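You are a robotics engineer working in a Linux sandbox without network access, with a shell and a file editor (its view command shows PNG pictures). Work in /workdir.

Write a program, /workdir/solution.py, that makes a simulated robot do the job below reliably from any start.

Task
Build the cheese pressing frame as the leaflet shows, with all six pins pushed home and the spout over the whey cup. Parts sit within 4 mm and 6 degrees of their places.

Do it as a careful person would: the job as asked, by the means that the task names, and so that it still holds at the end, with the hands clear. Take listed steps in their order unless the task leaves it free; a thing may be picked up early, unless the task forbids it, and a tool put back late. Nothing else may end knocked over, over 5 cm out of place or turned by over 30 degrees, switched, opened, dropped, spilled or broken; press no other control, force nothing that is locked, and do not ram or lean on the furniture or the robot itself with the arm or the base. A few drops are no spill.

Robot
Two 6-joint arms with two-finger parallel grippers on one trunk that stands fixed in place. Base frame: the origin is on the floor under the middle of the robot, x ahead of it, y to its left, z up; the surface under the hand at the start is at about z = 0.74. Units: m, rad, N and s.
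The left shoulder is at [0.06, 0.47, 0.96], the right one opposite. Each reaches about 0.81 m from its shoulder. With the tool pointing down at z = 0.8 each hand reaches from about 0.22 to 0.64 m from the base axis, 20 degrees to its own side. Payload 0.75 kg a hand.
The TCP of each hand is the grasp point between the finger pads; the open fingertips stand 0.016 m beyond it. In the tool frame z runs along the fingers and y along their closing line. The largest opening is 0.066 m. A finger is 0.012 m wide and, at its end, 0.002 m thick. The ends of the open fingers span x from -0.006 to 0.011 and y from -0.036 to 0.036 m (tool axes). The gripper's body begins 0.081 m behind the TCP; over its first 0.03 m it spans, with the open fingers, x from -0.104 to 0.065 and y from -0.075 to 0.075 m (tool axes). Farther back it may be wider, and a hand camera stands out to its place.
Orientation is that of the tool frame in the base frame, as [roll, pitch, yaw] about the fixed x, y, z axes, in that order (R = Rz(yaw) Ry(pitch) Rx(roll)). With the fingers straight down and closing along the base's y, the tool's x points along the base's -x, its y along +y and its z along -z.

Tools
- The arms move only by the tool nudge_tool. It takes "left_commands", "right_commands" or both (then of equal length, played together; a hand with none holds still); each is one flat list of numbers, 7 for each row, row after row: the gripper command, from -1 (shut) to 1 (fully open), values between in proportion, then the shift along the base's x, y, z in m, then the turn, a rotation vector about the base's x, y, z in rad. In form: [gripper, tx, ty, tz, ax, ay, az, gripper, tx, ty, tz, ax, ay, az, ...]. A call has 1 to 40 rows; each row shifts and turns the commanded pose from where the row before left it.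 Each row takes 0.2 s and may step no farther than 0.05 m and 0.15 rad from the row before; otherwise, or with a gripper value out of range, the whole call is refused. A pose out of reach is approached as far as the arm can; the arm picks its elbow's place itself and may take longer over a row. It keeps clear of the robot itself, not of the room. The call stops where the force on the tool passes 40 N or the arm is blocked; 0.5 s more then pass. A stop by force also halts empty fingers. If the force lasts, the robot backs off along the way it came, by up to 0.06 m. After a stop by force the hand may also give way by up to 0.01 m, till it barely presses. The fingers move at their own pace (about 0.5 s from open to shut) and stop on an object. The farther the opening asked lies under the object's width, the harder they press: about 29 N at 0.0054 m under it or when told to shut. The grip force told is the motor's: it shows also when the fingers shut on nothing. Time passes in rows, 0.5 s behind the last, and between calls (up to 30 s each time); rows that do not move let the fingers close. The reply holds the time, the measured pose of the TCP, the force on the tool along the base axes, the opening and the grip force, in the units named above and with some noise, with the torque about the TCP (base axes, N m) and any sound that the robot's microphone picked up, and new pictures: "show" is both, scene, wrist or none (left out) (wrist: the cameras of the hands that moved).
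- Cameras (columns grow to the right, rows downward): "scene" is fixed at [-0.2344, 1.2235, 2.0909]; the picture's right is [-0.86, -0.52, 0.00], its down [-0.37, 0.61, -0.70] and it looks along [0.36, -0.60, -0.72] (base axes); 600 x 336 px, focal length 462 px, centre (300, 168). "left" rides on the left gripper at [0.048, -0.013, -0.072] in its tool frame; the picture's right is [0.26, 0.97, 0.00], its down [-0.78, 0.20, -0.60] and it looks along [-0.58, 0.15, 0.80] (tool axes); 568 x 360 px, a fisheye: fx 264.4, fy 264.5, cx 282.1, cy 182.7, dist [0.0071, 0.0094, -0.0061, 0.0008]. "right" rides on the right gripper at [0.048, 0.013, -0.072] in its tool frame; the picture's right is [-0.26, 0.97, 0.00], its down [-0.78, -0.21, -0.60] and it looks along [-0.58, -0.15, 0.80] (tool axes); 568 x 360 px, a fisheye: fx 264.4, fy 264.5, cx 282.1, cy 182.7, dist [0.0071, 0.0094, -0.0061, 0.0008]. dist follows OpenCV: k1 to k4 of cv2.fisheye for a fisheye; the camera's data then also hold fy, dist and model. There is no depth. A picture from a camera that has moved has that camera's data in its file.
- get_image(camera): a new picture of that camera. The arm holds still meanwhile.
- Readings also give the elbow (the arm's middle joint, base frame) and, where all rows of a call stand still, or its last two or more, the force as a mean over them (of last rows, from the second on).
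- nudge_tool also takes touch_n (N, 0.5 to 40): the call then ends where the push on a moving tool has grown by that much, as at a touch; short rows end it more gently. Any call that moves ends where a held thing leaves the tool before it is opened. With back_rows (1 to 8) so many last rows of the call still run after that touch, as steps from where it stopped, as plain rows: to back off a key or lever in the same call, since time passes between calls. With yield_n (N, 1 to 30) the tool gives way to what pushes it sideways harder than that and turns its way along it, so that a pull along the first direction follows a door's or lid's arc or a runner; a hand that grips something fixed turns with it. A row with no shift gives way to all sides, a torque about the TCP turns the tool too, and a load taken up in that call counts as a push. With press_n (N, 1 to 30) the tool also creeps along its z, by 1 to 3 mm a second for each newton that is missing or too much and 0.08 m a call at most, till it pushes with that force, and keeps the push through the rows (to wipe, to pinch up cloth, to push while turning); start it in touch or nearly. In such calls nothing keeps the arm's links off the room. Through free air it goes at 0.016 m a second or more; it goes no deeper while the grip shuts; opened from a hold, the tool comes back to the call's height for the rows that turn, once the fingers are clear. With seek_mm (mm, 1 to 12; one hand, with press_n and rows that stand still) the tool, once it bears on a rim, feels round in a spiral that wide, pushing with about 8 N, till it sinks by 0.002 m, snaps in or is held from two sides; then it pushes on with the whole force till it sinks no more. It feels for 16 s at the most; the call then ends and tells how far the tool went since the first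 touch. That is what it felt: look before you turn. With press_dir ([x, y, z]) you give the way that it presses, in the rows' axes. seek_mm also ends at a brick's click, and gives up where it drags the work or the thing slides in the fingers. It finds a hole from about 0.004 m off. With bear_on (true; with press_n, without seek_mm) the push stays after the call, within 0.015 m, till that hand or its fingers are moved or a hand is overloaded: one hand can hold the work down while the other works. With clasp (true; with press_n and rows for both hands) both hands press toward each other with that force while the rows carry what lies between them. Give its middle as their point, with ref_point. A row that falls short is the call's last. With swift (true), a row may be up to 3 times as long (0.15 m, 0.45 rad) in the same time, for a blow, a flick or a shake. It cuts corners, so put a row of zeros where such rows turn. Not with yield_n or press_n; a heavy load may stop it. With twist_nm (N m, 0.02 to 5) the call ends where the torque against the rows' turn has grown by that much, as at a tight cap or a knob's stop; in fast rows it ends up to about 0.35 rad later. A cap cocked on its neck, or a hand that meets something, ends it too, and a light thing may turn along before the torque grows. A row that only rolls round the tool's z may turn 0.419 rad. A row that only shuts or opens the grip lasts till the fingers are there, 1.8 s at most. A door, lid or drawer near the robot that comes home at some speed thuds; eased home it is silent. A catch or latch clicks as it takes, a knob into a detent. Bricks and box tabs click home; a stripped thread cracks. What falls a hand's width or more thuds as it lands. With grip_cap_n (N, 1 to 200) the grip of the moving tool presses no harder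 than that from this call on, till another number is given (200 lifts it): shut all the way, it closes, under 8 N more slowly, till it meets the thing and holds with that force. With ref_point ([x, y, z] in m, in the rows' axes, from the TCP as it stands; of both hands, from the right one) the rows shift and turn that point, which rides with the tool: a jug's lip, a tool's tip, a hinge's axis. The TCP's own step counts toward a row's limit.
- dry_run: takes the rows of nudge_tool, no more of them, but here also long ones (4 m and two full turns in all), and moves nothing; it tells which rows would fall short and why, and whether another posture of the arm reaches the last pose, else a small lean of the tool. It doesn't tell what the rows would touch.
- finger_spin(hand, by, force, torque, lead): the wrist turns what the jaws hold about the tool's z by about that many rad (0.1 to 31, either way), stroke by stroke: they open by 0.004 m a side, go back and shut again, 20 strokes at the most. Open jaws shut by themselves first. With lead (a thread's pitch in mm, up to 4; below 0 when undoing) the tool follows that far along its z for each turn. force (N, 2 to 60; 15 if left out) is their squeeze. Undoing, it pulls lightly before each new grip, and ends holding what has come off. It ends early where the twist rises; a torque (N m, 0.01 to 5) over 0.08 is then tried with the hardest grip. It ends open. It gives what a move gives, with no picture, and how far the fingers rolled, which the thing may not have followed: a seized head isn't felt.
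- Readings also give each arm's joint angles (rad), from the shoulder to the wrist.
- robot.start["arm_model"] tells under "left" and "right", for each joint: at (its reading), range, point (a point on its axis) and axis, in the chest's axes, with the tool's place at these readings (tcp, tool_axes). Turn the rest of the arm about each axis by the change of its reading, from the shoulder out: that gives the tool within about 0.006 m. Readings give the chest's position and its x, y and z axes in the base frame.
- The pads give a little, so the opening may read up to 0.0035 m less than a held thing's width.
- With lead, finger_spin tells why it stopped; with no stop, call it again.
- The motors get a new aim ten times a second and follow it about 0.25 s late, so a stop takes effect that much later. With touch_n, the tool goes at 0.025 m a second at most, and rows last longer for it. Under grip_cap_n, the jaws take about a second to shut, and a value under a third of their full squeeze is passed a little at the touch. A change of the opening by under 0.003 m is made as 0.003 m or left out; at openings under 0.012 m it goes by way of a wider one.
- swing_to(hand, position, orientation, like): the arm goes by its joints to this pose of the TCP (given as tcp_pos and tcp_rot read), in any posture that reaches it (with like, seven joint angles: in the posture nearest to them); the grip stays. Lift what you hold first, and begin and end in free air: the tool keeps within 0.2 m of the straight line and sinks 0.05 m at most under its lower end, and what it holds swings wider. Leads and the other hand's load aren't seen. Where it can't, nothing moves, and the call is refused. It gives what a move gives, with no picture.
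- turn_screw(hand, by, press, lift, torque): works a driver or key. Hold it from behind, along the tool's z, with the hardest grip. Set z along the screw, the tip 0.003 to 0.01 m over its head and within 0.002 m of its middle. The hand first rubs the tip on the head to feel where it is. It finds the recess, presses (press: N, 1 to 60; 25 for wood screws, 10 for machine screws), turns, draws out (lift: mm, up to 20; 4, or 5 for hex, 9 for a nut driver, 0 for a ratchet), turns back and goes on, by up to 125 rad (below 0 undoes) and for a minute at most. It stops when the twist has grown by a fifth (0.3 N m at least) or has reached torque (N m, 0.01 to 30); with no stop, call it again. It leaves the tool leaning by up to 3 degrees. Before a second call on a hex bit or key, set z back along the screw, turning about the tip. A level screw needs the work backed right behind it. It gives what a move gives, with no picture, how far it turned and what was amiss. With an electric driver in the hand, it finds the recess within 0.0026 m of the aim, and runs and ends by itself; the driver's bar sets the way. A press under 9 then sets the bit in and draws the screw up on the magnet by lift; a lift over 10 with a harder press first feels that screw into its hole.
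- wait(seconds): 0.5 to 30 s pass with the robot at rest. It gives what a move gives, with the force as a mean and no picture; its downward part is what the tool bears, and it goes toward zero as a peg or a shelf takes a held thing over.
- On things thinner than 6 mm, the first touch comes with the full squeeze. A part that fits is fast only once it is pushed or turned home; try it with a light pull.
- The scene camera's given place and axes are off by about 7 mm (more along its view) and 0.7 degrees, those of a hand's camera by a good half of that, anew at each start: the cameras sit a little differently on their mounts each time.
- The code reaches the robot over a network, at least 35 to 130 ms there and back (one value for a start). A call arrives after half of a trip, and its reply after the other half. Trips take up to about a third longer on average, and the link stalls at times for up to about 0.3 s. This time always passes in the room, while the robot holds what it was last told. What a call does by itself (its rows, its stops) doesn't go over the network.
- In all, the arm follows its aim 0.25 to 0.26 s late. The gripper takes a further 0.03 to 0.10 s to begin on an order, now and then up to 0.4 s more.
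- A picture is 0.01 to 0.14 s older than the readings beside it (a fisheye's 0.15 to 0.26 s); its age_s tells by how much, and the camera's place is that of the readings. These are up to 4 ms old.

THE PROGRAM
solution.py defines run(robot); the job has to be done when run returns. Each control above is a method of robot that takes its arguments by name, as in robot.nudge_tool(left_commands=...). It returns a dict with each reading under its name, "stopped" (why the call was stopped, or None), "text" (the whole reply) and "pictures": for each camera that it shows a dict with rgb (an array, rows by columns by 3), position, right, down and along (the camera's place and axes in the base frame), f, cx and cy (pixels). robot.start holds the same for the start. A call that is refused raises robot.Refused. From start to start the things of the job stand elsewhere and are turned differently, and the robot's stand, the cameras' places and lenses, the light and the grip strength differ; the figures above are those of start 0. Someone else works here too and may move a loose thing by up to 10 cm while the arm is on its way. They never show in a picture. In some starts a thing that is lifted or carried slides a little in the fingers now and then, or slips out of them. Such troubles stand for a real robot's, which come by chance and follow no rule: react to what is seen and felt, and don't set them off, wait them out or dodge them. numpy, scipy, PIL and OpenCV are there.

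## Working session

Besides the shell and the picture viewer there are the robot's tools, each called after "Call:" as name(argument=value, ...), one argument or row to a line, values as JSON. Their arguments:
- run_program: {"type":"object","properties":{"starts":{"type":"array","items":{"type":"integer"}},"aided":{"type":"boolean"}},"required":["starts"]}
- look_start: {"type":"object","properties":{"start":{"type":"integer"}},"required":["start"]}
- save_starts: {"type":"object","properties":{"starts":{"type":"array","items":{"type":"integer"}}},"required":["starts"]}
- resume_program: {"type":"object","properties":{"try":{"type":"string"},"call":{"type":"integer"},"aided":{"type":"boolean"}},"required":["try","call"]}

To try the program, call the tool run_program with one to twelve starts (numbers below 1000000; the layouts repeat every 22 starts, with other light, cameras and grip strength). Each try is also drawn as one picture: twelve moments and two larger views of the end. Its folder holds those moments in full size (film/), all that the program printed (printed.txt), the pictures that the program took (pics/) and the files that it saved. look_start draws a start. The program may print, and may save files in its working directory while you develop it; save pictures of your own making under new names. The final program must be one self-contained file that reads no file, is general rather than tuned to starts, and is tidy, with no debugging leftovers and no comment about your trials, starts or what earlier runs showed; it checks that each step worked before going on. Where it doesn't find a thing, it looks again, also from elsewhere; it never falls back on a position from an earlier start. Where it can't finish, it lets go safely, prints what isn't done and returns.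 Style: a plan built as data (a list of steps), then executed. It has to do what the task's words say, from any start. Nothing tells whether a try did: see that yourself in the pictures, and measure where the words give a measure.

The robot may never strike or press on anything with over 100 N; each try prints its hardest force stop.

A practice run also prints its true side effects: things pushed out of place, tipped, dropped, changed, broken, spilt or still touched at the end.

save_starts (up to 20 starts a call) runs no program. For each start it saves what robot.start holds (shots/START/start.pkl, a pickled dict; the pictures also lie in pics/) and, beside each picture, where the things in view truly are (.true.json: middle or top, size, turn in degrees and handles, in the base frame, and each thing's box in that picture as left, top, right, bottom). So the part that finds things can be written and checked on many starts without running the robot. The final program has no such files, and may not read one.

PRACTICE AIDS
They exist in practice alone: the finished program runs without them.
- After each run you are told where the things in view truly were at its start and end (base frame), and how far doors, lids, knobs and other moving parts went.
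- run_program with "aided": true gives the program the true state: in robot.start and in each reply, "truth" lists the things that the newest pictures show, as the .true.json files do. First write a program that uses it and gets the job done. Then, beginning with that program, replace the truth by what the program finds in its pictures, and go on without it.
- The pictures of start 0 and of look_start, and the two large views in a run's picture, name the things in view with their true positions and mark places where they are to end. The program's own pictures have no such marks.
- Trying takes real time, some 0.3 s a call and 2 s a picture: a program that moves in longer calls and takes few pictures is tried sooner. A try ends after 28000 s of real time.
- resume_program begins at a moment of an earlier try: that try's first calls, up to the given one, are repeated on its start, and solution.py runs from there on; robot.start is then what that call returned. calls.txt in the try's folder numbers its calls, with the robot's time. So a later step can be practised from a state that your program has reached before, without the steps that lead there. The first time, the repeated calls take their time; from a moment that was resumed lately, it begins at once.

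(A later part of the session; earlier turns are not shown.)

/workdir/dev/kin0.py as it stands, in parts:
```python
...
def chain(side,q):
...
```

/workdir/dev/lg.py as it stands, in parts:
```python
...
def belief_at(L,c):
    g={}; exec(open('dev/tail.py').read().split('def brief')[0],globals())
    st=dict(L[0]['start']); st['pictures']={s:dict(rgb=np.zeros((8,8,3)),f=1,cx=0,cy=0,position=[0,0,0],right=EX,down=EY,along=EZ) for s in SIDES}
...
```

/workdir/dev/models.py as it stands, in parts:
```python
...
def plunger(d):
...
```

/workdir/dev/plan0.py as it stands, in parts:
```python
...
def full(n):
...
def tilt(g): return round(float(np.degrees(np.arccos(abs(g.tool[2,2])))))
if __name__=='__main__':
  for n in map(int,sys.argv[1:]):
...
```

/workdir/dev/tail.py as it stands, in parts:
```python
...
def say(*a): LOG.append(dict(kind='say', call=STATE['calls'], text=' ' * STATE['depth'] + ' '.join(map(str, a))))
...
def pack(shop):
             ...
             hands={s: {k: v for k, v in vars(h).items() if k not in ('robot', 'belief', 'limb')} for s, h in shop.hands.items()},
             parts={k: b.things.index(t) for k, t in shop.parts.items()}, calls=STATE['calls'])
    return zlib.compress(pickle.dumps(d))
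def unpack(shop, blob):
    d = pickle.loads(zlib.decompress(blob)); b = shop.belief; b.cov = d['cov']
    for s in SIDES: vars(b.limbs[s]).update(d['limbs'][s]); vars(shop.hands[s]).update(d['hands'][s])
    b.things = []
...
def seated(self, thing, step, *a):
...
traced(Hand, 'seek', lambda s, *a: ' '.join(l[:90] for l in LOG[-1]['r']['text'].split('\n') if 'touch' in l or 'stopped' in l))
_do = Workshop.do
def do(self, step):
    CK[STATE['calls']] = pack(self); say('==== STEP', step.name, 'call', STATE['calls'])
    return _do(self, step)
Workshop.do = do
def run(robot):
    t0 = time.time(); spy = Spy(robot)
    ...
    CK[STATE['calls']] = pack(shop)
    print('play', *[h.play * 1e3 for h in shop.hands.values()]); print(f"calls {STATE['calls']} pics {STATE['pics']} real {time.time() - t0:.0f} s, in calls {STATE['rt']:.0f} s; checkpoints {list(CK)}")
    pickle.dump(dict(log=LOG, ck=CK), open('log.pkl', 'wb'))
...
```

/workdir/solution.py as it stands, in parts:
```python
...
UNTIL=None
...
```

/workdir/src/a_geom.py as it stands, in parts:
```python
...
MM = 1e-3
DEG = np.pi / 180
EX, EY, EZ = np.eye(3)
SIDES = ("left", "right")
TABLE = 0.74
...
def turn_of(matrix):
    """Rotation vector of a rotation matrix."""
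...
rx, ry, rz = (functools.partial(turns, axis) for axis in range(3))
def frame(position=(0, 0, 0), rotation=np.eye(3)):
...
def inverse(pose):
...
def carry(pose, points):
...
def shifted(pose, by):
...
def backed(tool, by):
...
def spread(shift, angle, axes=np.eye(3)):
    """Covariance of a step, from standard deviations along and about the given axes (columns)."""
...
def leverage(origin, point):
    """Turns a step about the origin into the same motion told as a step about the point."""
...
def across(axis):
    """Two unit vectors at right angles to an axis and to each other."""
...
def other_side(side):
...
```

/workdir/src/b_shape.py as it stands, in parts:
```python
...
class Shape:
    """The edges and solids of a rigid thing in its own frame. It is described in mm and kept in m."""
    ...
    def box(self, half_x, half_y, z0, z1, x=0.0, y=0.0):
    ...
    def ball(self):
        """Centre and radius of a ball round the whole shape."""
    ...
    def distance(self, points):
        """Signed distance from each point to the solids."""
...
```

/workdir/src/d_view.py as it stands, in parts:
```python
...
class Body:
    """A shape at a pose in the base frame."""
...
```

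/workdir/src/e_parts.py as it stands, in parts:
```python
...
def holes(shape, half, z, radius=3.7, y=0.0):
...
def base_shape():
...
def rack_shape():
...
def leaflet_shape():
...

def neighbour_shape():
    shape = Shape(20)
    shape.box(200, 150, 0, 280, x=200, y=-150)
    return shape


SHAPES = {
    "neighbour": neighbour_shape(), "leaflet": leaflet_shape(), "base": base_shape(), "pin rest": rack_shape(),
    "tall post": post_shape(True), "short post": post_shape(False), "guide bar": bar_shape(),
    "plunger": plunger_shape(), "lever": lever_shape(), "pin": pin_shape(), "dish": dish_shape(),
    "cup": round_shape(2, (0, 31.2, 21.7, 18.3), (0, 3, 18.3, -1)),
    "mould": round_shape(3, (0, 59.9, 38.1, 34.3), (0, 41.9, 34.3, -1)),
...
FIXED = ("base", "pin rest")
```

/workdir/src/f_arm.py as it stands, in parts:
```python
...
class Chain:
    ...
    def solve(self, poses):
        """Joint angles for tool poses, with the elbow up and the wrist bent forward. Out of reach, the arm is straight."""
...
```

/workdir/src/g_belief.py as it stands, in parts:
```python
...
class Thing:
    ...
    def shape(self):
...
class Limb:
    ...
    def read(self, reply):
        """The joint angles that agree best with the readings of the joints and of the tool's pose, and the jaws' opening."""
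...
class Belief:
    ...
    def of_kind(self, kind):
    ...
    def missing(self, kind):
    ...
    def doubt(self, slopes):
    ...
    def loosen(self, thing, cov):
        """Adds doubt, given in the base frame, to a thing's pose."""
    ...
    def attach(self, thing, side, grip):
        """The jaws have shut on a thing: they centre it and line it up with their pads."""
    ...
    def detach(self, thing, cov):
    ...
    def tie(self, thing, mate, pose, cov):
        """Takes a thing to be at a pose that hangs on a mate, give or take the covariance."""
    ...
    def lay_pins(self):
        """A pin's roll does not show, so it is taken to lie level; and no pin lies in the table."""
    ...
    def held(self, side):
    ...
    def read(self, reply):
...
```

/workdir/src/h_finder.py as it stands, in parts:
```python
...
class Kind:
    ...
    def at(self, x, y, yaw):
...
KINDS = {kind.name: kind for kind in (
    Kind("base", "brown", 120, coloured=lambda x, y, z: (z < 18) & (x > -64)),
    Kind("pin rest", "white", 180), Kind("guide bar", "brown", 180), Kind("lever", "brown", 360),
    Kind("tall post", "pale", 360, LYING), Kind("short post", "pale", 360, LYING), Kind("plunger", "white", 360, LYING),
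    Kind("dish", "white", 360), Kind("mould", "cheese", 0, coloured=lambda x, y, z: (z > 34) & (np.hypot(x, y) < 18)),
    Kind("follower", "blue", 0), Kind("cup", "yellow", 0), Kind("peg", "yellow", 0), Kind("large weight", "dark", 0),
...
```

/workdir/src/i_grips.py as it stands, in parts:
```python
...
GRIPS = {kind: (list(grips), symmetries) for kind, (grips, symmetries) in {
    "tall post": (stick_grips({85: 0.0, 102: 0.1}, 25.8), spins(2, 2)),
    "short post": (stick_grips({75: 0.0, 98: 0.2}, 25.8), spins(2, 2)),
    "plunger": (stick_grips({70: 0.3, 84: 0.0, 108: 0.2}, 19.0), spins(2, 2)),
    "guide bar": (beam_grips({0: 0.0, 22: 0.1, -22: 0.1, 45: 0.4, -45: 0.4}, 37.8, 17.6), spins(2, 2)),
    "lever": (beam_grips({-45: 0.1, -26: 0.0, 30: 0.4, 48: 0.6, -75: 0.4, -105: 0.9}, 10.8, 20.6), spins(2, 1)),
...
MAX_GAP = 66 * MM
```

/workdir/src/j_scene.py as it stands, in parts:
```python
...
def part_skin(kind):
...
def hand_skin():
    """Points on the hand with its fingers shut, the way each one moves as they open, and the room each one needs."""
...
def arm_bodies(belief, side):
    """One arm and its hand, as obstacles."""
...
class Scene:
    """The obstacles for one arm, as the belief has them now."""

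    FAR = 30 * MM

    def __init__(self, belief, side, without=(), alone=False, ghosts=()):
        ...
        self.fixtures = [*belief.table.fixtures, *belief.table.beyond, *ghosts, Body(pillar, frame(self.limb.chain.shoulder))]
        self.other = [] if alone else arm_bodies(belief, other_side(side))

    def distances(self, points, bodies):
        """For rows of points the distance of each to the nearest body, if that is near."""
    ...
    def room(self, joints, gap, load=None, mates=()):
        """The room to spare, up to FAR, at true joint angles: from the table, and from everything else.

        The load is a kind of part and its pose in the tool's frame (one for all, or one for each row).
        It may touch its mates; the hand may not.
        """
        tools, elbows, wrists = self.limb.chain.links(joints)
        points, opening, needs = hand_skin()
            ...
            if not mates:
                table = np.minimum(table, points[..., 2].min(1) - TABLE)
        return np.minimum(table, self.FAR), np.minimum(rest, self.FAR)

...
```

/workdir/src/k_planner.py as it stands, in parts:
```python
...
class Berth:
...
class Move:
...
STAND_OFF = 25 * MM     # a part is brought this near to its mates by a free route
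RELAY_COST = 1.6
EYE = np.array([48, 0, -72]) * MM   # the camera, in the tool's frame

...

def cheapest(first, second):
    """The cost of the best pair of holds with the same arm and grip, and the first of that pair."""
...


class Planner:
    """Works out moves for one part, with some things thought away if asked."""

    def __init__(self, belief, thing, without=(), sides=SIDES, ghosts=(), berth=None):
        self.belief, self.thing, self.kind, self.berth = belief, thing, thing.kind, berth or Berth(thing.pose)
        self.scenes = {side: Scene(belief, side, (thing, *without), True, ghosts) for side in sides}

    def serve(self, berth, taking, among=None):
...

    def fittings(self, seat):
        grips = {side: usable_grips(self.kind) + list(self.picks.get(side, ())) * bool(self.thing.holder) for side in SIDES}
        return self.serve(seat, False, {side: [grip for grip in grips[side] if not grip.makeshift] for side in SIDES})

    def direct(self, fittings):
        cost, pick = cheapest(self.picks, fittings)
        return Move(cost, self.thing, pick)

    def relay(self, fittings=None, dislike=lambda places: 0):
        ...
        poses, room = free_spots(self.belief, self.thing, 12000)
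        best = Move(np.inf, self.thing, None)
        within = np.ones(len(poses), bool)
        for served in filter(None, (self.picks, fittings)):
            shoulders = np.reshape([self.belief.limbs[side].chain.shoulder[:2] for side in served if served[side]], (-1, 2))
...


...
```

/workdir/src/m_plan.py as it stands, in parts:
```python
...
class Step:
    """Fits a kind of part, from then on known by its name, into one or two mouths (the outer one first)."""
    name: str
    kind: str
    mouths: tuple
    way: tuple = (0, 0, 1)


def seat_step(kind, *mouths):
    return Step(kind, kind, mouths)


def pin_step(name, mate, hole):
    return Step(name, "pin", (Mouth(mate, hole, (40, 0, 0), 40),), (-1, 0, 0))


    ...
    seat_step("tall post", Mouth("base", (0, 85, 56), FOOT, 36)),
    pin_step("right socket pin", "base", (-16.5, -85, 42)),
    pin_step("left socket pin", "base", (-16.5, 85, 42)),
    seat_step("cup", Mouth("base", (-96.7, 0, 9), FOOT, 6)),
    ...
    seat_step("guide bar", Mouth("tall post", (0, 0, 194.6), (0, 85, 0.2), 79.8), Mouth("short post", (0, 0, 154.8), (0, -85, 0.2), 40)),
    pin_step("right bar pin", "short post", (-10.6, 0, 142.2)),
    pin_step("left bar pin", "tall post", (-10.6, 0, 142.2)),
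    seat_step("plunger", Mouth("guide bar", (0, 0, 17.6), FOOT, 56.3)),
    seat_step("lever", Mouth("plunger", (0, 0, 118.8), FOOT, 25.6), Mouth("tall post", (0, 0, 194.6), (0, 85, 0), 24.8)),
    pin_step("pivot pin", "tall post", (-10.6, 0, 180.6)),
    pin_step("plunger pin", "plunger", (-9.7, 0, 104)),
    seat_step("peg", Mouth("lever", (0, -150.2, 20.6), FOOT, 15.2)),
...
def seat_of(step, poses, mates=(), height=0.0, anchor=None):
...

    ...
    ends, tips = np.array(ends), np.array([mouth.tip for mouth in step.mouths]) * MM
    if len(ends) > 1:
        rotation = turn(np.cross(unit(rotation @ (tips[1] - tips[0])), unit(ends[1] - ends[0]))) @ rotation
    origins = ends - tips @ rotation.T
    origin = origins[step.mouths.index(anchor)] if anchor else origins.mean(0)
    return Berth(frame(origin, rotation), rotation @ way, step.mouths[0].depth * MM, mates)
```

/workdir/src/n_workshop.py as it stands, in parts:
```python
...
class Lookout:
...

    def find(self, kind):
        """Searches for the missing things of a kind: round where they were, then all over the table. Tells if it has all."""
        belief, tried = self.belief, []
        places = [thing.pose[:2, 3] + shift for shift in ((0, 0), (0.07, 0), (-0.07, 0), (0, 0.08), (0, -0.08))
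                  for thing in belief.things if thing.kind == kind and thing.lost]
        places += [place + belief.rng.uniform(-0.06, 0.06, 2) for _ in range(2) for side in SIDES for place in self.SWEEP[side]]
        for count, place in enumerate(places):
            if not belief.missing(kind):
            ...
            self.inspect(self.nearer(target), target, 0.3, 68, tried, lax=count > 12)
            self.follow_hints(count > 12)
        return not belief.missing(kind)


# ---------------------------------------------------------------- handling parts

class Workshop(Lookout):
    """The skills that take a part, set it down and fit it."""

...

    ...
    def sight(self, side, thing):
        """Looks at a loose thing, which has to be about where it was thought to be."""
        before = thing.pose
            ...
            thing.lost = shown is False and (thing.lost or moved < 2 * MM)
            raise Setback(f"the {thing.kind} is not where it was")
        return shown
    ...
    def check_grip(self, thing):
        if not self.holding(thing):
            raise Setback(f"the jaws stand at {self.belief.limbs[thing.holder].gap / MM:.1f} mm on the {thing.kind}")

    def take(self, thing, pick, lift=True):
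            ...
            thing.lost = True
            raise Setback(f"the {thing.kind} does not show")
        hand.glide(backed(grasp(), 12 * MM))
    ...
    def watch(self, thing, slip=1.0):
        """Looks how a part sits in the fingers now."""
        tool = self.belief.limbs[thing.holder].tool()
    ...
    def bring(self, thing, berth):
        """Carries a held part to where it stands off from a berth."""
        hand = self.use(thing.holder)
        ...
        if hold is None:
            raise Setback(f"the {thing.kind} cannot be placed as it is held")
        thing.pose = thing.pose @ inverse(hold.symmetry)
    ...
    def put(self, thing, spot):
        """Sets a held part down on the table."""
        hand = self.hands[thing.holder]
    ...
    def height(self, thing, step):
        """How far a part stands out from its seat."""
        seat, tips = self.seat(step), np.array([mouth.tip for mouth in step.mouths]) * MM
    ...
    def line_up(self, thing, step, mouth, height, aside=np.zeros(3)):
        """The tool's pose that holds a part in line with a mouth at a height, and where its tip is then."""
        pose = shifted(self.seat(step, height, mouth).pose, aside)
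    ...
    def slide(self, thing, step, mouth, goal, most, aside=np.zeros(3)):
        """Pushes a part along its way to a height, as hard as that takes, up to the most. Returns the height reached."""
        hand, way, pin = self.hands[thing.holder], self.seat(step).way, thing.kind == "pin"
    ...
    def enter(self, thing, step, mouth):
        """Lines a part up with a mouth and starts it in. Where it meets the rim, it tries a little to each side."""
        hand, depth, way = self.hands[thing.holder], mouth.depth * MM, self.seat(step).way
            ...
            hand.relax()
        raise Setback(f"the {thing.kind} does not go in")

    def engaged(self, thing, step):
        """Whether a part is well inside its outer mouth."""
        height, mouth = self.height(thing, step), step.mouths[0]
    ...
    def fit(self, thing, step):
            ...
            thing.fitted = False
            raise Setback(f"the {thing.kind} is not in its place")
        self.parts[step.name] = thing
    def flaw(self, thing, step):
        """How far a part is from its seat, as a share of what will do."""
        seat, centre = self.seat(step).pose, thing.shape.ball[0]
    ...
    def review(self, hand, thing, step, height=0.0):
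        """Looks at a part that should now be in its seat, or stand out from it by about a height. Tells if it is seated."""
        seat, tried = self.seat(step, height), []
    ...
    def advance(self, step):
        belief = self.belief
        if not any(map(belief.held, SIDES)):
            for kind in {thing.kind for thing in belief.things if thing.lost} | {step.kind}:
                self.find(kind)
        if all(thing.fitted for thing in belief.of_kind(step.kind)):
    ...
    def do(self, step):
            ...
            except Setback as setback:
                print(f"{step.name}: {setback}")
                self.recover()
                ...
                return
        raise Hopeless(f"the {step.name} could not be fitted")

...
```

```bash
cd /workdir && cp -r src /tmp/src_030 && python - <<'EOF'
import re
s=open('src/n_workshop.py').read()
i=s.index("\n\n# ---------------------------------------------------------------- handling parts")
look=s[:i]
look=look.replace('''        """Searches for the missing things of a kind: round where they were, then all over the table. Tells if it has all."""
        belief, tried = self.belief, []''','''        """Searches for the missing things of a kind: round where they were and then, with both hands free, all over the table."""
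        belief, tried = self.belief, []''')
look=look.replace('''        places += [place + belief.rng.uniform(-0.06, 0.06, 2) for _ in range(2) for side in SIDES for place in self.SWEEP[side]]
''','''        if not any(map(belief.held, SIDES)):
            places += [place + belief.rng.uniform(-0.06, 0.06, 2) for _ in range(2) for side in SIDES for place in self.SWEEP[side]]
''')
look=look.replace('''            self.follow_hints(count > 12)
        return not belief.missing(kind)
''','''            self.follow_hints(count > 12)
''')
open('src/n_lookout.py','w').write(look)
import os; os.remove('src/n_workshop.py')
EOF
cat > src/o_fitter.py <<'EOF'


# ---------------------------------------------------------------- handling parts

class Fitter(Lookout):
    """The skills that take a part, set it down and fit it."""

    SQUEEZE = {"cup": 14}

    def __init__(self, robot):
        super().__init__(robot)
        self.parts = {}     # what is in its place, by name

    def poses(self):
        """Where each part is, or will be once it is fitted."""
        poses = {name: self.belief.pose(thing) for name, thing in self.parts.items()}
        for step in PLAN:
            if step.name not in poses:
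                poses[step.name] = seat_of(step, poses).pose
        return poses

    def seat(self, step, height=0.0, anchor=None):
        return seat_of(step, self.poses(), tuple(self.parts.values()), height, anchor)

    def sight(self, side, thing):
        """Looks at a loose thing, which has to be about where it was thought to be."""
        before = thing.pose
        self.belief.loosen(thing, spread([0.7 * MM, 0.7 * MM, 0.2 * MM], [0.2 * DEG, 0.2 * DEG, 1 * DEG]))
        shown = self.look(side).get(thing)
        moved = farthest(thing.shape, before, thing.pose)
        if shown is False or moved > 8 * MM:
            thing.lost = shown is False and (thing.lost or moved < 2 * MM)
            raise Setback(f"the {thing.kind} is not where it was")
        return shown

    def holding(self, thing):
        gap = self.belief.limbs[thing.holder].gap
        return max(thing.grip.width - 4.5 * MM, 1 * MM) < gap < thing.grip.width + (7 if thing.grip.makeshift else 3) * MM

    def check_grip(self, thing):
        if not self.holding(thing):
            raise Setback(f"the jaws stand at {self.belief.limbs[thing.holder].gap / MM:.1f} mm on the {thing.kind}")

    def take(self, thing, pick, lift=True):
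        belief, hand, grip = self.belief, self.use(pick.side), pick.grip

        def grasp():
            return thing.pose @ pick.symmetry @ grip.tool

        hand.travel_to(backed(grasp(), BACK_OFF))
        roomy = Scene(belief, hand.side).room(hand.limb.joints + hand.limb.offsets, MAX_GAP)[1] > 3 * MM
        if roomy and hand.opening < MAX_GAP:
            hand.jaws(MAX_GAP)
        shown = self.sight(hand.side, thing)
        hand.jaws(pick.gap)
        hand.glide(backed(grasp(), 22 * MM))
        if not (self.sight(hand.side, thing) or shown):
            thing.lost = True
            raise Setback(f"the {thing.kind} does not show")
        hand.glide(backed(grasp(), 12 * MM))
        for back in (5 * MM, 0):
            goal = backed(grasp(), back)
            hand.steer(goal, carry(goal, grip.pad), goal[:3, 2])
        hand.jaws(0.0, grip_cap_n=self.SQUEEZE.get(thing.kind, 200))
        hand.jaws(0.0)
        thing.pose = thing.pose @ pick.symmetry
        belief.attach(thing, hand.side, grip)
        if not self.holding(thing):
            self.let_go(thing, KINDS[thing.kind].doubt(4 * MM), pick.gap)
            raise Setback(f"the jaws have not caught the {thing.kind}")
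        if lift:
            hand.glide(shifted(hand.limb.tool(), STAND_OFF * EZ))
            self.check_grip(thing)
        self.watch(thing)

    def watch(self, thing, slip=1.0):
        """Looks how a part sits in the fingers now."""
        tool = self.belief.limbs[thing.holder].tool()
        back = leverage(carry(tool, thing.grip.pad), self.belief.pose(thing)[:3, 3])
        sliding = back @ spread(np.array([1, 0.15, 1]) * MM, np.array([0.3, 2, 0.3]) * DEG, tool[:3, :3]) @ back.T
        self.belief.loosen(thing, slip ** 2 * sliding)
        return self.look(thing.holder, slacks={thing: 36 * sliding}).get(thing)

    def tool_for(self, thing, pose):
        return pose @ inverse(thing.pose)

    def bring(self, thing, berth):
        """Carries a held part to where it stands off from a berth."""
        hand = self.use(thing.holder)
        for _ in range(3):
            grip = replace(thing.grip, tool=inverse(thing.pose))
            hold = holds(Scene(self.belief, hand.side, alone=True), thing.kind, berth, [grip], False).get(grip)
            if hold is None:
                raise Setback(f"the {thing.kind} cannot be placed as it is held")
            before = thing.pose = thing.pose @ inverse(hold.symmetry)
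            hand.travel_to(self.tool_for(thing, shifted(berth.pose, (berth.depth + STAND_OFF) * berth.way)))
            self.check_grip(thing)
            self.watch(thing, 2.0)
            if farthest(thing.shape, before, thing.pose) < 6 * MM:
                return

    def let_go(self, thing, cov, opening=None):
        hand = self.hands[thing.holder]
        self.belief.detach(thing, cov)
        hand.jaws(opening or opening_for(thing.grip.width))
        hand.glide(backed(hand.limb.tool(), BACK_OFF))
        return hand

    def put(self, thing, spot):
        """Sets a held part down on the table."""
        hand = self.hands[thing.holder]
        self.bring(thing, spot)
        hand.glide(self.tool_for(thing, shifted(spot.pose, 7 * MM * EZ)))
        lowest = carry(self.belief.pose(thing), thing.shape.skeleton)[:, 2].min()
        hand.push(shifted(hand.limb.tool(), (TABLE - lowest) * EZ), -0.7 * EZ)
        hand.relax()
        self.let_go(thing, KINDS[thing.kind].doubt(2 * MM) + spread(1 * MM, 1 * DEG))
        self.look(hand.side)

    def height(self, thing, step):
        """How far a part stands out from its seat."""
        seat, tips = self.seat(step), np.array([mouth.tip for mouth in step.mouths]) * MM
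        return ((carry(self.belief.pose(thing), tips) - carry(seat.pose, tips)) @ seat.way).mean()

    def line_up(self, thing, step, mouth, height, aside=np.zeros(3)):
        """The tool's pose that holds a part in line with a mouth at a height, and where its tip is then."""
        pose = shifted(self.seat(step, height, mouth).pose, aside)
        return self.tool_for(thing, pose), carry(pose, np.array(mouth.tip) * MM)

    def slide(self, thing, step, mouth, goal, most, aside=np.zeros(3)):
        """Pushes a part along its way to a height, as hard as that takes, up to the most. Returns the height reached."""
        hand, way, pin = self.hands[thing.holder], self.seat(step).way, thing.kind == "pin"
        height, force, easy = self.height(thing, step), 0.4, True
        for _ in range(30):
            stage = height - np.clip((height + 1 * MM) * easy, 1.5 * MM, (8 if pin else 16) * MM)
            stage = goal if stage < goal + 2 * MM * easy else stage
            if stage < 0:
                force = max(force, 4 if pin else 1.5)
            hand.push(self.line_up(thing, step, mouth, stage, aside)[0], -force * way)
            before, height = height, self.height(thing, step)
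            stuck = height > before - 0.7 * MM
            if stage == goal and height < goal + 2.5 * MM or stuck and force >= most:
                break
            easy = not stuck and height < stage + 2.5 * MM
            force = np.clip(1.6 * force + 1 if stuck else force + (height - stage) / hand.give(way), 0.4, most)
        return height

    def enter(self, thing, step, mouth):
        """Lines a part up with a mouth and starts it in. Where it meets the rim, it tries a little to each side."""
        hand, depth, way, pin = self.hands[thing.holder], mouth.depth * MM, self.seat(step).way, thing.kind == "pin"
        over, inside = depth + 3 * MM, max(depth - (15 if pin else 8) * MM, -1 * MM)
        enough, (first, second) = min(inside + 4 * MM, (depth + inside) / 2), across(way)
        for attempt, aside in enumerate(np.array([0 * way, 0 * way, first, -first, second, -second]) * (1.6 if pin else 0.9) * MM):
            ready = self.line_up(thing, step, mouth, over, aside)[0]
            run_up = hand.run_up(ready, 12 * MM * way) if mouth is step.mouths[0] else 10 * MM * way
            hand.glide(shifted(ready, run_up), 4 * MM)
            self.watch(thing, 1.0 if attempt else 0.5)
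            self.steady()
            hand.close_in(*self.line_up(thing, step, mouth, over, aside), way, (0.45, 0.55, 1), (0.9 if pin else 0.65) * MM)
            height = self.slide(thing, step, mouth, inside, 4 if pin else 2.5, aside)
            if height > enough and attempt and depth > 10 * MM and not pin:
                hand.relax()
                hand.seek(-way, 8)
                height = self.height(thing, step)
            if height < enough:
                return
            hand.relax()
            self.unsettle()
        hand.glide(shifted(hand.limb.tool(), (step.mouths[0].depth * MM + STAND_OFF - height) * way))
        thing.grip = replace(thing.grip, makeshift=True)
        raise Setback(f"the {thing.kind} does not go in")

    def steady(self):
        """Keeps a part that is still held in its seat in line with its inner mouth."""
        for step in PLAN:
            thing = self.parts.get(step.name)
            if thing and thing.holder:
                self.hands[thing.holder].close_in(*self.line_up(thing, step, step.mouths[-1], 0.3 * MM), EX, (), 0.8 * MM)

    def unsettle(self):
        """The parts have some play in their seats, and may have shifted at a touch."""
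        for part in self.parts.values():
            if part.kind != "base":
                self.belief.loosen(part, spread([0.3 * MM, 0.3 * MM, 0.1 * MM], 0.5 * DEG))

    def engaged(self, thing, step):
        """Whether a part is well inside its outer mouth."""
        height, mouth = self.height(thing, step), step.mouths[0]
        tip = np.array(mouth.tip) * MM
        aside = carry(self.belief.pose(thing), tip) - carry(self.seat(step, height).pose, tip)
        return -8 * MM < height < (mouth.depth - 6) * MM and mouth.depth > 10 and np.linalg.norm(aside) < 5 * MM

    def fit(self, thing, step):
        """Brings a held part into its seat. A pin is pushed until it goes no farther."""
        hand, seat = self.hands[thing.holder], self.seat(step)
        stays = step.until and step.until not in self.parts and leaves_room(hand.side, thing.grip)
        if self.engaged(thing, step):
            thing.pose = thing.pose @ max(GRIPS[thing.kind][1], key=lambda turned: np.sum((self.belief.pose(thing) @ turned * seat.pose)[:3, :3]))
        else:
            self.bring(thing, seat)
        home, most = (-9 * MM, 8) if thing.kind == "pin" else (2 * MM, 2.5) if stays else (-1 * MM, 7)
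        for mouth, following in zip(step.mouths, step.mouths[1:] + (None,)):
            if self.height(thing, step) > mouth.depth * MM - 3 * MM:
                self.enter(thing, step, mouth)
            goal = (following.depth + 20) * MM if following else home
            if self.height(thing, step) > goal + 2.5 * MM:
                self.slide(thing, step, mouth, goal, most)
        if stays:
            self.parts[step.name] = thing
            self.watch(thing)
            self.steady()
        else:
            self.release(thing, step)

    def release(self, thing, step):
        """Lets go of a part in its seat, and sees whether it stays there."""
        self.parts.pop(step.name, None)
        self.hands[thing.holder].relax()
        height = max(self.height(thing, step), 0) * (thing.kind == "pin")
        hand = self.let_go(thing, np.zeros((6, 6)))
        self.unsettle()
        thing.fitted = True
        if not self.review(hand, thing, step, height):
            thing.fitted = False
            raise Setback(f"the {thing.kind} is not in its place")
        self.parts[step.name] = thing

    def flaw(self, thing, step):
        """How far a part is from its seat, as a share of what will do."""
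        seat, centre = self.seat(step).pose, thing.shape.ball[0]
        angle = turn_of(thing.pose[:3, :3] @ seat[:3, :3].T)
        if len(GRIPS[thing.kind][1]) > 2:
            angle = np.cross(angle, seat[:3, 0 if thing.kind == "pin" else 2])
        most = (4 * MM, 6 * DEG) if thing.kind == "pin" else (3.5 * MM, 4 * DEG)
        return max(np.linalg.norm(carry(thing.pose, centre) - carry(seat, centre)) / most[0], np.linalg.norm(angle) / most[1])

    def review(self, hand, thing, step, height=0.0):
        """Looks at a part that should now be in its seat, or stand out from it by about a height. Tells if it is seated."""
        seat, tried = self.seat(step, height), []
        axes, centre = np.column_stack([*across(seat.way), seat.way]), carry(seat.pose, thing.shape.ball[0])
        self.belief.tie(thing, self.parts[step.mouths[0].mate], seat.pose, spread(np.array([0.6, 0.6, 2]) * MM, 1.5 * DEG, axes))
        slacks = {thing: spread(np.array([2, 2, 8]) * MM, 4 * DEG, axes)}
        shown = self.look(hand.side, slacks=slacks).get(thing)
        for _ in range(2):
            if not shown or 1 < self.flaw(thing, step) < 2:
                shown = (self.inspect(hand.side, centre, 0.17 + thing.shape.ball[1], 35, tried, slacks=slacks) or {}).get(thing) or shown
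        thing.lost = shown is False
        return not thing.lost and self.flaw(thing, step) < 1
EOF
cat > src/p_workshop.py <<'EOF'


# ---------------------------------------------------------------- working through the plan

class Workshop(Fitter):
    """Chooses the next move toward the plan's first open step, and sorts out what goes wrong on the way."""

    TRIES = 16

    def open_steps(self):
        return [step for step in PLAN if step.name not in self.parts]

    def loose(self):
        return [thing for thing in self.belief.things if not (thing.lost or thing.kind in FIXED or thing in self.parts.values())]

    def neighbours(self, bodies, within):
        """The loose things near some bodies, the nearest first."""
        gaps = {thing: min(body.shape.distance(carry(inverse(body.pose) @ thing.pose, part_skin(thing.kind))).min() for body in bodies)
                for thing in self.loose() if not thing.holder}
        return sorted((thing for thing in gaps if gaps[thing] < within), key=gaps.get)

    def fittings(self, planner, step):
        """The holds that can fit a step's part. One hand holds the lever and the other pins it, each leaving the other room."""
        fittings = planner.fittings(self.seat(step))
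        if step.until and step.until not in self.parts:
            for side, served in fittings.items():
                for grip, hold in served.items():
                    hold.cost += 0 if leaves_room(side, grip) else RELAY_COST + 2.5
        return {side: fittings.get(side, {}) for side in ("left",)} if step.name in PARTNERS else fittings

    def plan(self, step, without=(), ghosts=()):
        """The best move that brings a part nearer to the step's seat."""
        belief, seat = self.belief, self.seat(step)
        things = [thing for thing in self.loose() if thing.kind == step.kind and thing not in without]
        planners = ([Planner(belief, thing, without, ghosts) for thing in things if thing.holder]
                    or [Planner(belief, thing, without, ghosts, replace(seat, pose=thing.pose, depth=0)) for thing in things if self.engaged(thing, step)]
                    or [Planner(belief, thing, without, ghosts) for thing in things])
        if not planners:
            return NO_MOVE
        fittings = self.fittings(planners[0], step)
        move = min((planner.direct(fittings) for planner in planners), key=cost_of)
        if move.cost > RELAY_COST + 0.8 and not planners[0].berth.mates and any(fittings.values()):
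            planner = min(planners, key=Planner.ease)
            move = min(move, planner.relay(fittings), key=cost_of)
            if move.pick is None:
                move = planner.relay(None, lambda places: 3 * np.linalg.norm(places - seat.pose[:3, 3], axis=1))
                move = replace(move, cost=move.cost + 2 * RELAY_COST)
        return move

    def clearing(self, thing, without=(), shunned=()):
        """A move that takes a loose thing away from the frame and from some other bodies."""
        centres = [self.parts["base"].pose[:3, 3]] + [carry(body.pose, body.shape.ball[0]) for body in shunned]

        def dislike(places):
            return sum(4 * np.clip(1 - np.linalg.norm((places - centre)[:, :2], axis=1) / 0.24, 0, 1) for centre in centres)

        planner = Planner(self.belief, thing, without)
        fittings = self.fittings(planner, next(step for step in self.open_steps() if step.kind == thing.kind))
        move = planner.relay(fittings, dislike) if any(fittings.values()) else NO_MOVE
        return move if move.pick else planner.relay(None, dislike)

    def unblocked(self, plan, bodies):
        """The move that a plan gives or, where that is poor, one that clears away a neighbour of these bodies first."""
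        move = plan(())
        if move.cost < POOR or any(thing.holder for thing in self.loose()):
            return move
        near = self.neighbours(bodies, 0.07)[:5]
        for without in [(thing,) for thing in near] + [near] * (len(near) > 1):
            freed = plan(without).cost + len(without) - 1
            for blocker in without:
                if freed + RELAY_COST < move.cost:
                    clearing = self.clearing(blocker, shunned=bodies)
                    move = min(move, replace(clearing, cost=clearing.cost + freed), key=cost_of)
        return move

    def rescue(self, step):
        """A move that saves a loose thing from being shut in by the step's part, if one would be."""
        ghost = Body(SHAPES[step.kind], self.seat(step).pose)
        for thing in self.neighbours([Body(ghost.shape, frame([*ghost.pose[:2, 3], TABLE], ghost.pose[:3, :3]))], 0.13):
            if thing.kind != step.kind:
                later = Planner(self.belief, thing, ghosts=[ghost]).ease()
                if later > POOR - RELAY_COST and Planner(self.belief, thing).ease() < later - 1:
                    move = self.clearing(thing)
                    if move.pick:
                        return move
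        return None

    def next_move(self, step):
        belief, ghosts = self.belief, ()
        if not any(map(belief.held, SIDES)):
            move = self.rescue(step)
            if move:
                return move
            if step.until and step.until not in self.parts:
                ghosts = [Body(SHAPES["steadying hand"], self.seat(step).pose), Body(SHAPES[step.kind], self.seat(step).pose)]
                move = self.move_for(STEPS[step.until], ghosts)
                if move.spot:
                    return move
        return self.move_for(step)

    def move_for(self, step, ghosts=()):
        bodies = [Body(thing.shape, thing.pose) for thing in self.loose() if thing.kind == step.kind and not thing.holder]
        return self.unblocked(lambda without: self.plan(step, without, ghosts), bodies + [Body(SHAPES[step.kind], self.seat(step).pose)])

    def advance(self, step):
        """Makes one move toward a step."""
        belief = self.belief
        carried = next((thing for thing in self.loose() if thing.holder), None)
        if not carried:
            for kind in dict.fromkeys([step.kind] + [thing.kind for thing in belief.things if thing.lost]):
                self.find(kind)
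        move = self.next_move(step) if not carried or carried.kind == step.kind else NO_MOVE
        if carried and not move.pick:
            move = self.clearing(carried)
        if move.pick:
            if not move.thing.holder:
                self.take(move.thing, move.pick, move.spot is not None or not self.engaged(move.thing, step))
            if move.spot:
                self.put(move.thing, move.spot)
            else:
                self.fit(move.thing, step)
        for earlier in PLAN:
            if earlier.name in self.parts and self.parts[earlier.name].holder and (earlier.until in self.parts or not move.pick):
                self.release(self.parts[earlier.name], earlier)
        if not move.pick:
            raise Hopeless(f"there is no way to bring the {step.name}")

    def recover(self):
        """Takes stock of what the hands hold. What has shifted in the fingers will be set down and taken anew."""
        for side, hand in self.hands.items():
            thing = self.belief.held(side)
            if thing:
                hand.jaws(0.0)
                if hand.limb.gap < 1 * MM:
                    self.belief.detach(thing, spread(0.05, 1.0))
                    thing.lost = True
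                    self.parts = {name: part for name, part in self.parts.items() if part is not thing}
                elif not self.holding(thing):
                    thing.grip = replace(thing.grip, width=hand.limb.gap + 1 * MM, makeshift=True)

    def work(self):
        """Carries out the open steps in their order."""
        tries = collections.Counter()
        while self.open_steps():
            step = self.open_steps()[0]
            tries[step.name] += 1
            if tries[step.name] > self.TRIES:
                raise Hopeless(f"the {step.name} could not be fitted")
            try:
                self.advance(step)
            except Setback as setback:
                print(f"{step.name}: {setback}")
                self.recover()

    def prepare(self):
        self.survey()
        self.parts["base"] = self.belief.of_kind("base")[0]

    def withdraw(self):
        """Sets down what the hands still hold, and takes them clear of the work."""
        for side, hand in self.hands.items():
            with contextlib.suppress(Setback):
                thing = self.belief.held(side)
                if thing:
                    move = Planner(self.belief, thing).relay() if thing not in self.parts.values() else NO_MOVE
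                    if move.spot:
                        self.put(thing, move.spot)
                    else:
                        self.let_go(thing, np.zeros((6, 6)))
                hand.park()


def run(robot):
    shop = Workshop(robot)
    try:
        shop.prepare()
        shop.work()
    except Hopeless as trouble:
        print(f"Stopped, since {trouble}. Not done: {', '.join(step.name for step in shop.open_steps())}.")
    shop.withdraw()
EOF
head -30 src/a_geom.py; grep -n "class Body" -A8 src/*.py; grep -n "sections" src/*.py; grep -n "mates" src/*.py | cut -c1-140
```

```text
"""Builds the cheese pressing frame with two arms, guided by the hand cameras.

The parts are known as shapes (edges and solids). Their edges are fitted to the pictures, which tells
where a part lies, where the hand truly is, and how a part sits in the fingers. The job is a list of
steps; for each one a planner picks an arm and a grip, and passes the part over the table to the other
arm where one grip cannot do both the picking and the fitting.
"""
import functools
import itertools
from dataclasses import dataclass, field, replace

import cv2
import numpy as np
from scipy.sparse.csgraph import dijkstra
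from scipy.spatial import ConvexHull, cKDTree

MM = 1e-3
DEG = np.pi / 180
EX, EY, EZ = np.eye(3)
SIDES = ("left", "right")
TABLE = 0.74


# ---------------------------------------------------------------- frames

def unit(v):
    v = np.asarray(v, float)
    return v / (np.linalg.norm(v, axis=-1, keepdims=True) + 1e-12)


src/d_view.py:98:class Body:
src/d_view.py-99-    """A shape at a pose in the base frame."""
src/d_view.py-100-    shape: Shape
src/d_view.py-101-    pose: np.ndarray
src/d_view.py-102-
src/d_view.py-103-
src/d_view.py-104-@dataclass
src/d_view.py-105-class Trace:
src/d_view.py-106-    """The visible edges of a body in a view."""
src/b_shape.py:100:    def sections(self):
src/b_shape.py:101:        """The middles of a few sections along the shape's length."""
src/d_view.py:180:def agreement(view, edges, sections):
src/d_view.py:184:    section = np.linalg.norm(edges.points[:, None] - sections, axis=2).argmin(1)
src/d_view.py:234:    return Fit(step, information, pull, *agreement(view, edges, body.shape.sections), edges.weights.sum())
src/j_scene.py:79:    def room(self, joints, gap, load=None, mates=()):
src/j_scene.py:83:        It may touch its mates; the hand may not.
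src/j_scene.py:99:            bodies = [body for thing, body in self.things.items() if thing not in mates]
src/j_scene.py:101:            if not mates:
src/k_planner.py:7:    """Where a part is taken or left: its pose there, the way out, how far that runs in its mates, and the mates."""
src/k_planner.py:11:    mates: tuple = ()
src/k_planner.py:34:STAND_OFF = 25 * MM     # a part is brought this near to its mates by a free route
src/k_planner.py:79:    symmetries = GRIPS[kind][1] if berth.mates else right_way_up(kind, berth.pose)
src/k_planner.py:85:    if kind == "pin" and not berth.mates:
src/m_plan.py:55:def seat_of(step, poses, mates=(), height=0.0, anchor=None):
src/m_plan.py:70:    return Berth(frame(origin, rotation), rotation @ way, step.mouths[0].depth * MM, mates)
src/p_workshop.py:42:        if move.cost > RELAY_COST + 0.8 and not planners[0].berth.mates and any(fittings.values()):
```

```bash
cd /workdir && cat > dev/ed.py <<'EOF'
def sub(path, *pairs):
    s=open('/workdir/'+path).read()
    for a,b in zip(pairs[::2],pairs[1::2]):
        assert s.count(a)==1,(path,s.count(a),a[:60])
        s=s.replace(a,b)
    open('/workdir/'+path,'w').write(s)
EOF
python - <<'EOF'
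import sys; sys.path.insert(0,'dev')
from ed import sub
sub('src/a_geom.py','import functools\n','import collections\nimport contextlib\nimport functools\n')
s=open('src/b_shape.py').read()
s=s.rstrip('\n')+'''


def farthest(shape, start, end):
    """How far the sections of a shape move between two poses, at the most."""
    return np.linalg.norm(carry(end, shape.sections) - carry(start, shape.sections), axis=1).max()
'''
open('src/b_shape.py','w').write(s)
sub('src/e_parts.py','''def neighbour_shape():
    shape = Shape(20)
    shape.box(200, 150, 0, 280, x=200, y=-150)
    return shape
''','''def block_shape(half_x, half_y, top, x, y):
    shape = Shape(20)
    shape.box(half_x, half_y, 0, top, x=x, y=y)
    return shape
''','''    "neighbour": neighbour_shape(), "leaflet": leaflet_shape(), "base": base_shape(), "pin rest": rack_shape(),
''','''    "neighbour": block_shape(200, 150, 280, 200, -150), "steadying hand": block_shape(90, 140, 220, 0, -160),
    "leaflet": leaflet_shape(), "base": base_shape(), "pin rest": rack_shape(),
''')
sub('src/j_scene.py','''        self.other = [] if alone else arm_bodies(belief, other_side(side))
''','''        self.other = [] if alone and belief.held(other_side(side)) in (None, *without) else arm_bodies(belief, other_side(side))
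''','''    """The obstacles for one arm, as the belief has them now."""
''','''    """The obstacles for one arm, as the belief has them now. Alone, it counts on the other arm making way if that can."""
''','load=None, mates=()):','load=None):','''
        The load is a kind of part and its pose in the tool's frame (one for all, or one for each row).
        It may touch its mates; the hand may not.
''','''
        The load is a kind of part and its pose in the tool's frame.
''','''            bodies = [body for thing, body in self.things.items() if thing not in mates]
''','','''            if not mates:
                table = np.minimum(table, points[..., 2].min(1) - TABLE)
''','''            table = np.minimum(table, points[..., 2].min(1) - TABLE)
''')
sub('src/k_planner.py','''RELAY_COST = 1.6
''','''RELAY_COST = 1.6        # of setting a part down and taking it anew; an easy hold costs nothing
POOR = 4.5
NO_MOVE = Move(np.inf, None, None)
''','''    def __init__(self, belief, thing, without=(), sides=SIDES, ghosts=(), berth=None):
        self.belief, self.thing, self.kind, self.berth = belief, thing, thing.kind, berth or Berth(thing.pose)
        self.scenes = {side: Scene(belief, side, (thing, *without), True, ghosts) for side in sides}
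''','''    def __init__(self, belief, thing, without=(), ghosts=(), berth=None):
        self.belief, self.thing, self.kind, self.berth = belief, thing, thing.kind, berth or Berth(thing.pose)
        self.scenes = {side: Scene(belief, side, (thing, *without), True, [body for whose, body in ghosts if whose == side])
                       for side in SIDES if belief.held(side) in (None, thing)}
''','''    """Works out moves for one part, with some things thought away if asked."""''',
'''    """Works out moves for one part. Things may be thought away, and ghosts (pairs of a side and a body) thought there."""''',
'''    def fittings(self, seat):
        grips =''','''    def fittings(self, seat):
        """The holds that can bring the part into a seat. There are none while a loose thing lies in its way."""
        scene = next(iter(self.scenes.values()))
        swept = carry(seat.pose, part_skin(self.kind)) + np.linspace(0, seat.depth + STAND_OFF, 8)[:, None, None] * seat.way
        if scene.distances(swept, [body for thing, body in scene.things.items() if thing not in seat.mates]).min() < 1.5 * MM:
            return {}
        grips =''','''        best = Move(np.inf, self.thing, None)
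        within = np.ones(len(poses), bool)
''','''        best, within = NO_MOVE, np.ones(len(poses), bool)
''','''def cheapest(first, second):''','''def cost_of(move):
    return move.cost


def leaves_room(side, grip):
    """Whether a hand that holds the lever like this keeps to the right of the plunger."""
    return side == "right" and carry(grip.tool, hand_skin()[0])[:, 1].max() < -5 * MM


def cheapest(first, second):''')
sub('src/m_plan.py','''    """Fits a kind of part, from then on known by its name, into one or two mouths (the outer one first)."""
''','''    """Fits a kind of part, from then on known by its name, into one or two mouths (the outer one first).

    A part that would tip is held in its seat until the later step that is named has been done.
    """
''','''    way: tuple = (0, 0, 1)
''','''    way: tuple = (0, 0, 1)
    until: str = None
''','''def seat_step(kind, *mouths):
    return Step(kind, kind, mouths)


def pin_step(name, mate, hole):
    return Step(name, "pin", (Mouth(mate, hole, (40, 0, 0), 40),), (-1, 0, 0))
''','''def seat_step(kind, *mouths, until=None):
    return Step(kind, kind, mouths, until=until)


def pin_step(name, *holes):
    """Each hole is given by its part and its place on that part's near face."""
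    return Step(name, "pin", tuple(Mouth(mate, at, (40, 0, 0), 40 - at[0] + holes[0][1][0]) for mate, at in holes), (-1, 0, 0))
''','"base", (-16.5, -85, 42))','("base", (-16.5, -85, 42)))','"base", (-16.5, 85, 42))','("base", (-16.5, 85, 42)))',
'"short post", (-10.6, 0, 142.2))','("short post", (-10.6, 0, 142.2)))','"tall post", (-10.6, 0, 142.2))','("tall post", (-10.6, 0, 142.2)))',
'"tall post", (-10.6, 0, 180.6))','("tall post", (-10.6, 0, 180.6)), ("lever", (-5.4, 85, 10.8)))','"plunger", (-9.7, 0, 104))','("plunger", (-9.7, 0, 104)), ("lever", (-5.4, 0, 10.8)))',
'FOOT, 25.6), Mouth("tall post", (0, 0, 194.6), (0, 85, 0), 24.8)),','FOOT, 24.8), Mouth("tall post", (0, 0, 194.6), (0, 85, 0), 24.8), until="pivot pin"),',
''']


def seat_of''',''']
STEPS = {step.name: step for step in PLAN}


def seat_of''','''    if len(ends) > 1:
''','''    if (tips != tips[0]).any():
''','''    origin = origins[step.mouths.index(anchor)] if anchor else origins.mean(0)
''','''    origin = origins[[anchor is None or mouth.tip == anchor.tip for mouth in step.mouths]].mean(0)
''')
sub('src/n_lookout.py','''    def find(self, kind):
        """Searches for the missing things of a kind: round where they were and then, with both hands free, all over the table."""''',
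'''    def find(self, kind, everywhere=True):
        """Searches for the missing things of a kind: round where they were, and then all over the table."""''','''        if not any(map(belief.held, SIDES)):
''','''        if everywhere:
''')
sub('src/p_workshop.py','''        return {side: fittings.get(side, {}) for side in ("left",)} if step.name in PARTNERS else fittings
''','''        if any(earlier.until == step.name for earlier in PLAN):
            fittings.pop("right", None)
        return fittings
''','ghosts=[ghost])','ghosts=[(side, ghost) for side in SIDES])','''        belief, ghosts = self.belief, ()
        if not any(map(belief.held, SIDES)):
''','''        """The next move toward a step. Before a part is held in its seat, the next one is laid ready for the other hand."""
        if not any(map(self.belief.held, SIDES)):
''','''                ghosts = [Body(SHAPES["steadying hand"], self.seat(step).pose), Body(SHAPES[step.kind], self.seat(step).pose)]
''','''                ghosts = [("left", Body(SHAPES[name], self.seat(step).pose)) for name in ("steadying hand", step.kind)]
''','''            for kind in dict.fromkeys([step.kind] + [thing.kind for thing in belief.things if thing.lost]):
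                self.find(kind)
''','''            for kind in sorted({thing.kind for thing in belief.things if thing.lost}):
                self.find(kind, False)
        if not any(map(belief.held, SIDES)) and all(thing.kind != step.kind for thing in self.loose()):
            self.find(step.kind)
''','''            raise Hopeless(f"there is no way to bring the {step.name}")''','''            raise Setback(f"there is no way to bring the {step.kind}")''')
sub('dev/tail.py','''for s in SIDES: vars(b.limbs[s]).update(d['limbs'][s]); vars(shop.hands[s]).update(d['hands'][s])''','''for s in SIDES: vars(b.limbs[s]).update(d['limbs'][s]); vars(shop.hands[s]).update({k: v for k, v in d['hands'][s].items() if k != 'play' or d.get('fresh')})''',
"calls=STATE['calls'])\n    return zlib","calls=STATE['calls'], fresh=1)\n    return zlib",
'''_do = Workshop.do
def do(self, step):
    CK[STATE['calls']] = pack(self); say('==== STEP', step.name, 'call', STATE['calls'])
    return _do(self, step)
Workshop.do = do
''','''_advance = Workshop.advance
class Until(Exception): pass
def advance(self, step):
    if UNTIL in self.parts: raise Until
    CK[STATE['calls']] = pack(self); say('==== STEP', step.name, 'call', STATE['calls']); STEPLOG.append(f"{step.name.replace(' ', '')[:9]}@{STATE['calls']}")
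    return _advance(self, step)
Workshop.advance = advance; STEPLOG = []
''','''        for step in PLAN:
            if step.name not in shop.parts: shop.do(step)
            if step.name == UNTIL: break
    except Exception:
''','''        try: shop.work()
        except Hopeless as e: print('HOPELESS', e)
        CK[STATE['calls']] = pack(shop); shop.withdraw()
    except Until: pass
    except Exception:
''',"checkpoints {list(CK)}","{' '.join(STEPLOG)}","print('play', *[h.play * 1e3 for h in shop.hands.values()]); ","")
EOF
cat > dev/plan1.py <<'EOF'
# offline plan-level flow with teleporting skills
from plan0 import *
class Fake(Workshop):
    def __init__(s,b): s.belief=b; s.parts={'base':b.of_kind('base')[0]}; s.hands={}; s.out=[]
    def find(s,*a): pass
    def recover(s): s.out.append('!!')
    def next_move(s,step):
        m=super().next_move(step); s.m=m; return m
    def take(s,t,pick,lift=True):
        t.pose=inverse(pick.grip.tool); t.holder=pick.side; t.grip=pick.grip; s.out.append(f"{t.kind[:2]}{pick.side[0].upper()}{'>' if s.m.spot else ''}{s.m.cost:.1f}")
    def put(s,t,spot): t.pose=spot.pose; t.holder=None; s.belief.lay_pins()
    def fit(s,t,step):
        seat=s.seat(step)
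        if step.until and leaves_room(t.holder,t.grip):
            l=s.belief.limbs[t.holder]; l.joints=l.chain.solve(seat.pose@t.grip.tool)[0]-l.offsets; l.gap=0.01; s.parts[step.name]=t; s.out.append(f'(y{t.grip.tool[1,3]*1e3:.0f},z{t.grip.tool[1,2]:.1f},x{t.grip.tool[1,0]:.1f})')
        elif step.until: t.holder=None; t.pose=seat.pose@frame([0,0,0.0017],rx(0.17)); s.out.append('tip')
        else: s.release(t,step)
    def release(s,t,step): t.holder=None; t.pose=s.seat(step).pose; t.fitted=True; s.parts[step.name]=t
if __name__=='__main__':
  for n in map(int,sys.argv[1:]):
    b=full(n); s=Fake(b); s.TRIES=5; t0=time.time()
    try:
        with contextlib.redirect_stdout(None): s.work()
    except Hopeless as e: s.out.append(str(e))
    print(n,' '.join(s.out),round(time.time()-t0),flush=True)
EOF
time python dev/plan1.py 33 28
```

```text
33 shL0.2 taL0.0 piR0.2 piR0.4 cuL0.4 diR1.1 moR0.2 foR0.7 guL0.1 piR0.6 piL1.7 plL0.4 piR>2.8 leL>2.0 leR0.3 (y-53,z0.5,x0.9) piL0.1 piL>4.3 piL0.0 peR0.0 laR0.0 miR1.3 smR0.9 171
28 shL1.0 piL>3.2 taL0.0 piR0.3 piL0.1 cuL0.4 diR>3.4 diL1.1 moR1.4 foL0.1 guL0.1 piR0.2 piR>2.1 piL0.1 plL0.4 piR>2.1 leL>5.1 leR1.6 (y-83,z0.6,x0.8) piL0.1 piL>2.6 piL0.0 peR0.1 laR0.1 miR0.9 smR0.9 244
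real	6m55.449s
user	9m3.846s
sys	0m6.641s
```

```bash
cd /workdir && ls src
python dev/build.py resume=030:529 && ls -la solution.py
```

```text
a_geom.py
b_shape.py
c_hand.py
d_view.py
e_parts.py
f_arm.py
g_belief.py
h_finder.py
i_grips.py
j_scene.py
k_planner.py
l_motion.py
m_plan.py
n_lookout.py
o_fitter.py
p_workshop.py
-rw-r--r-- 1 agent agent 394789 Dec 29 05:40 solution.py
```

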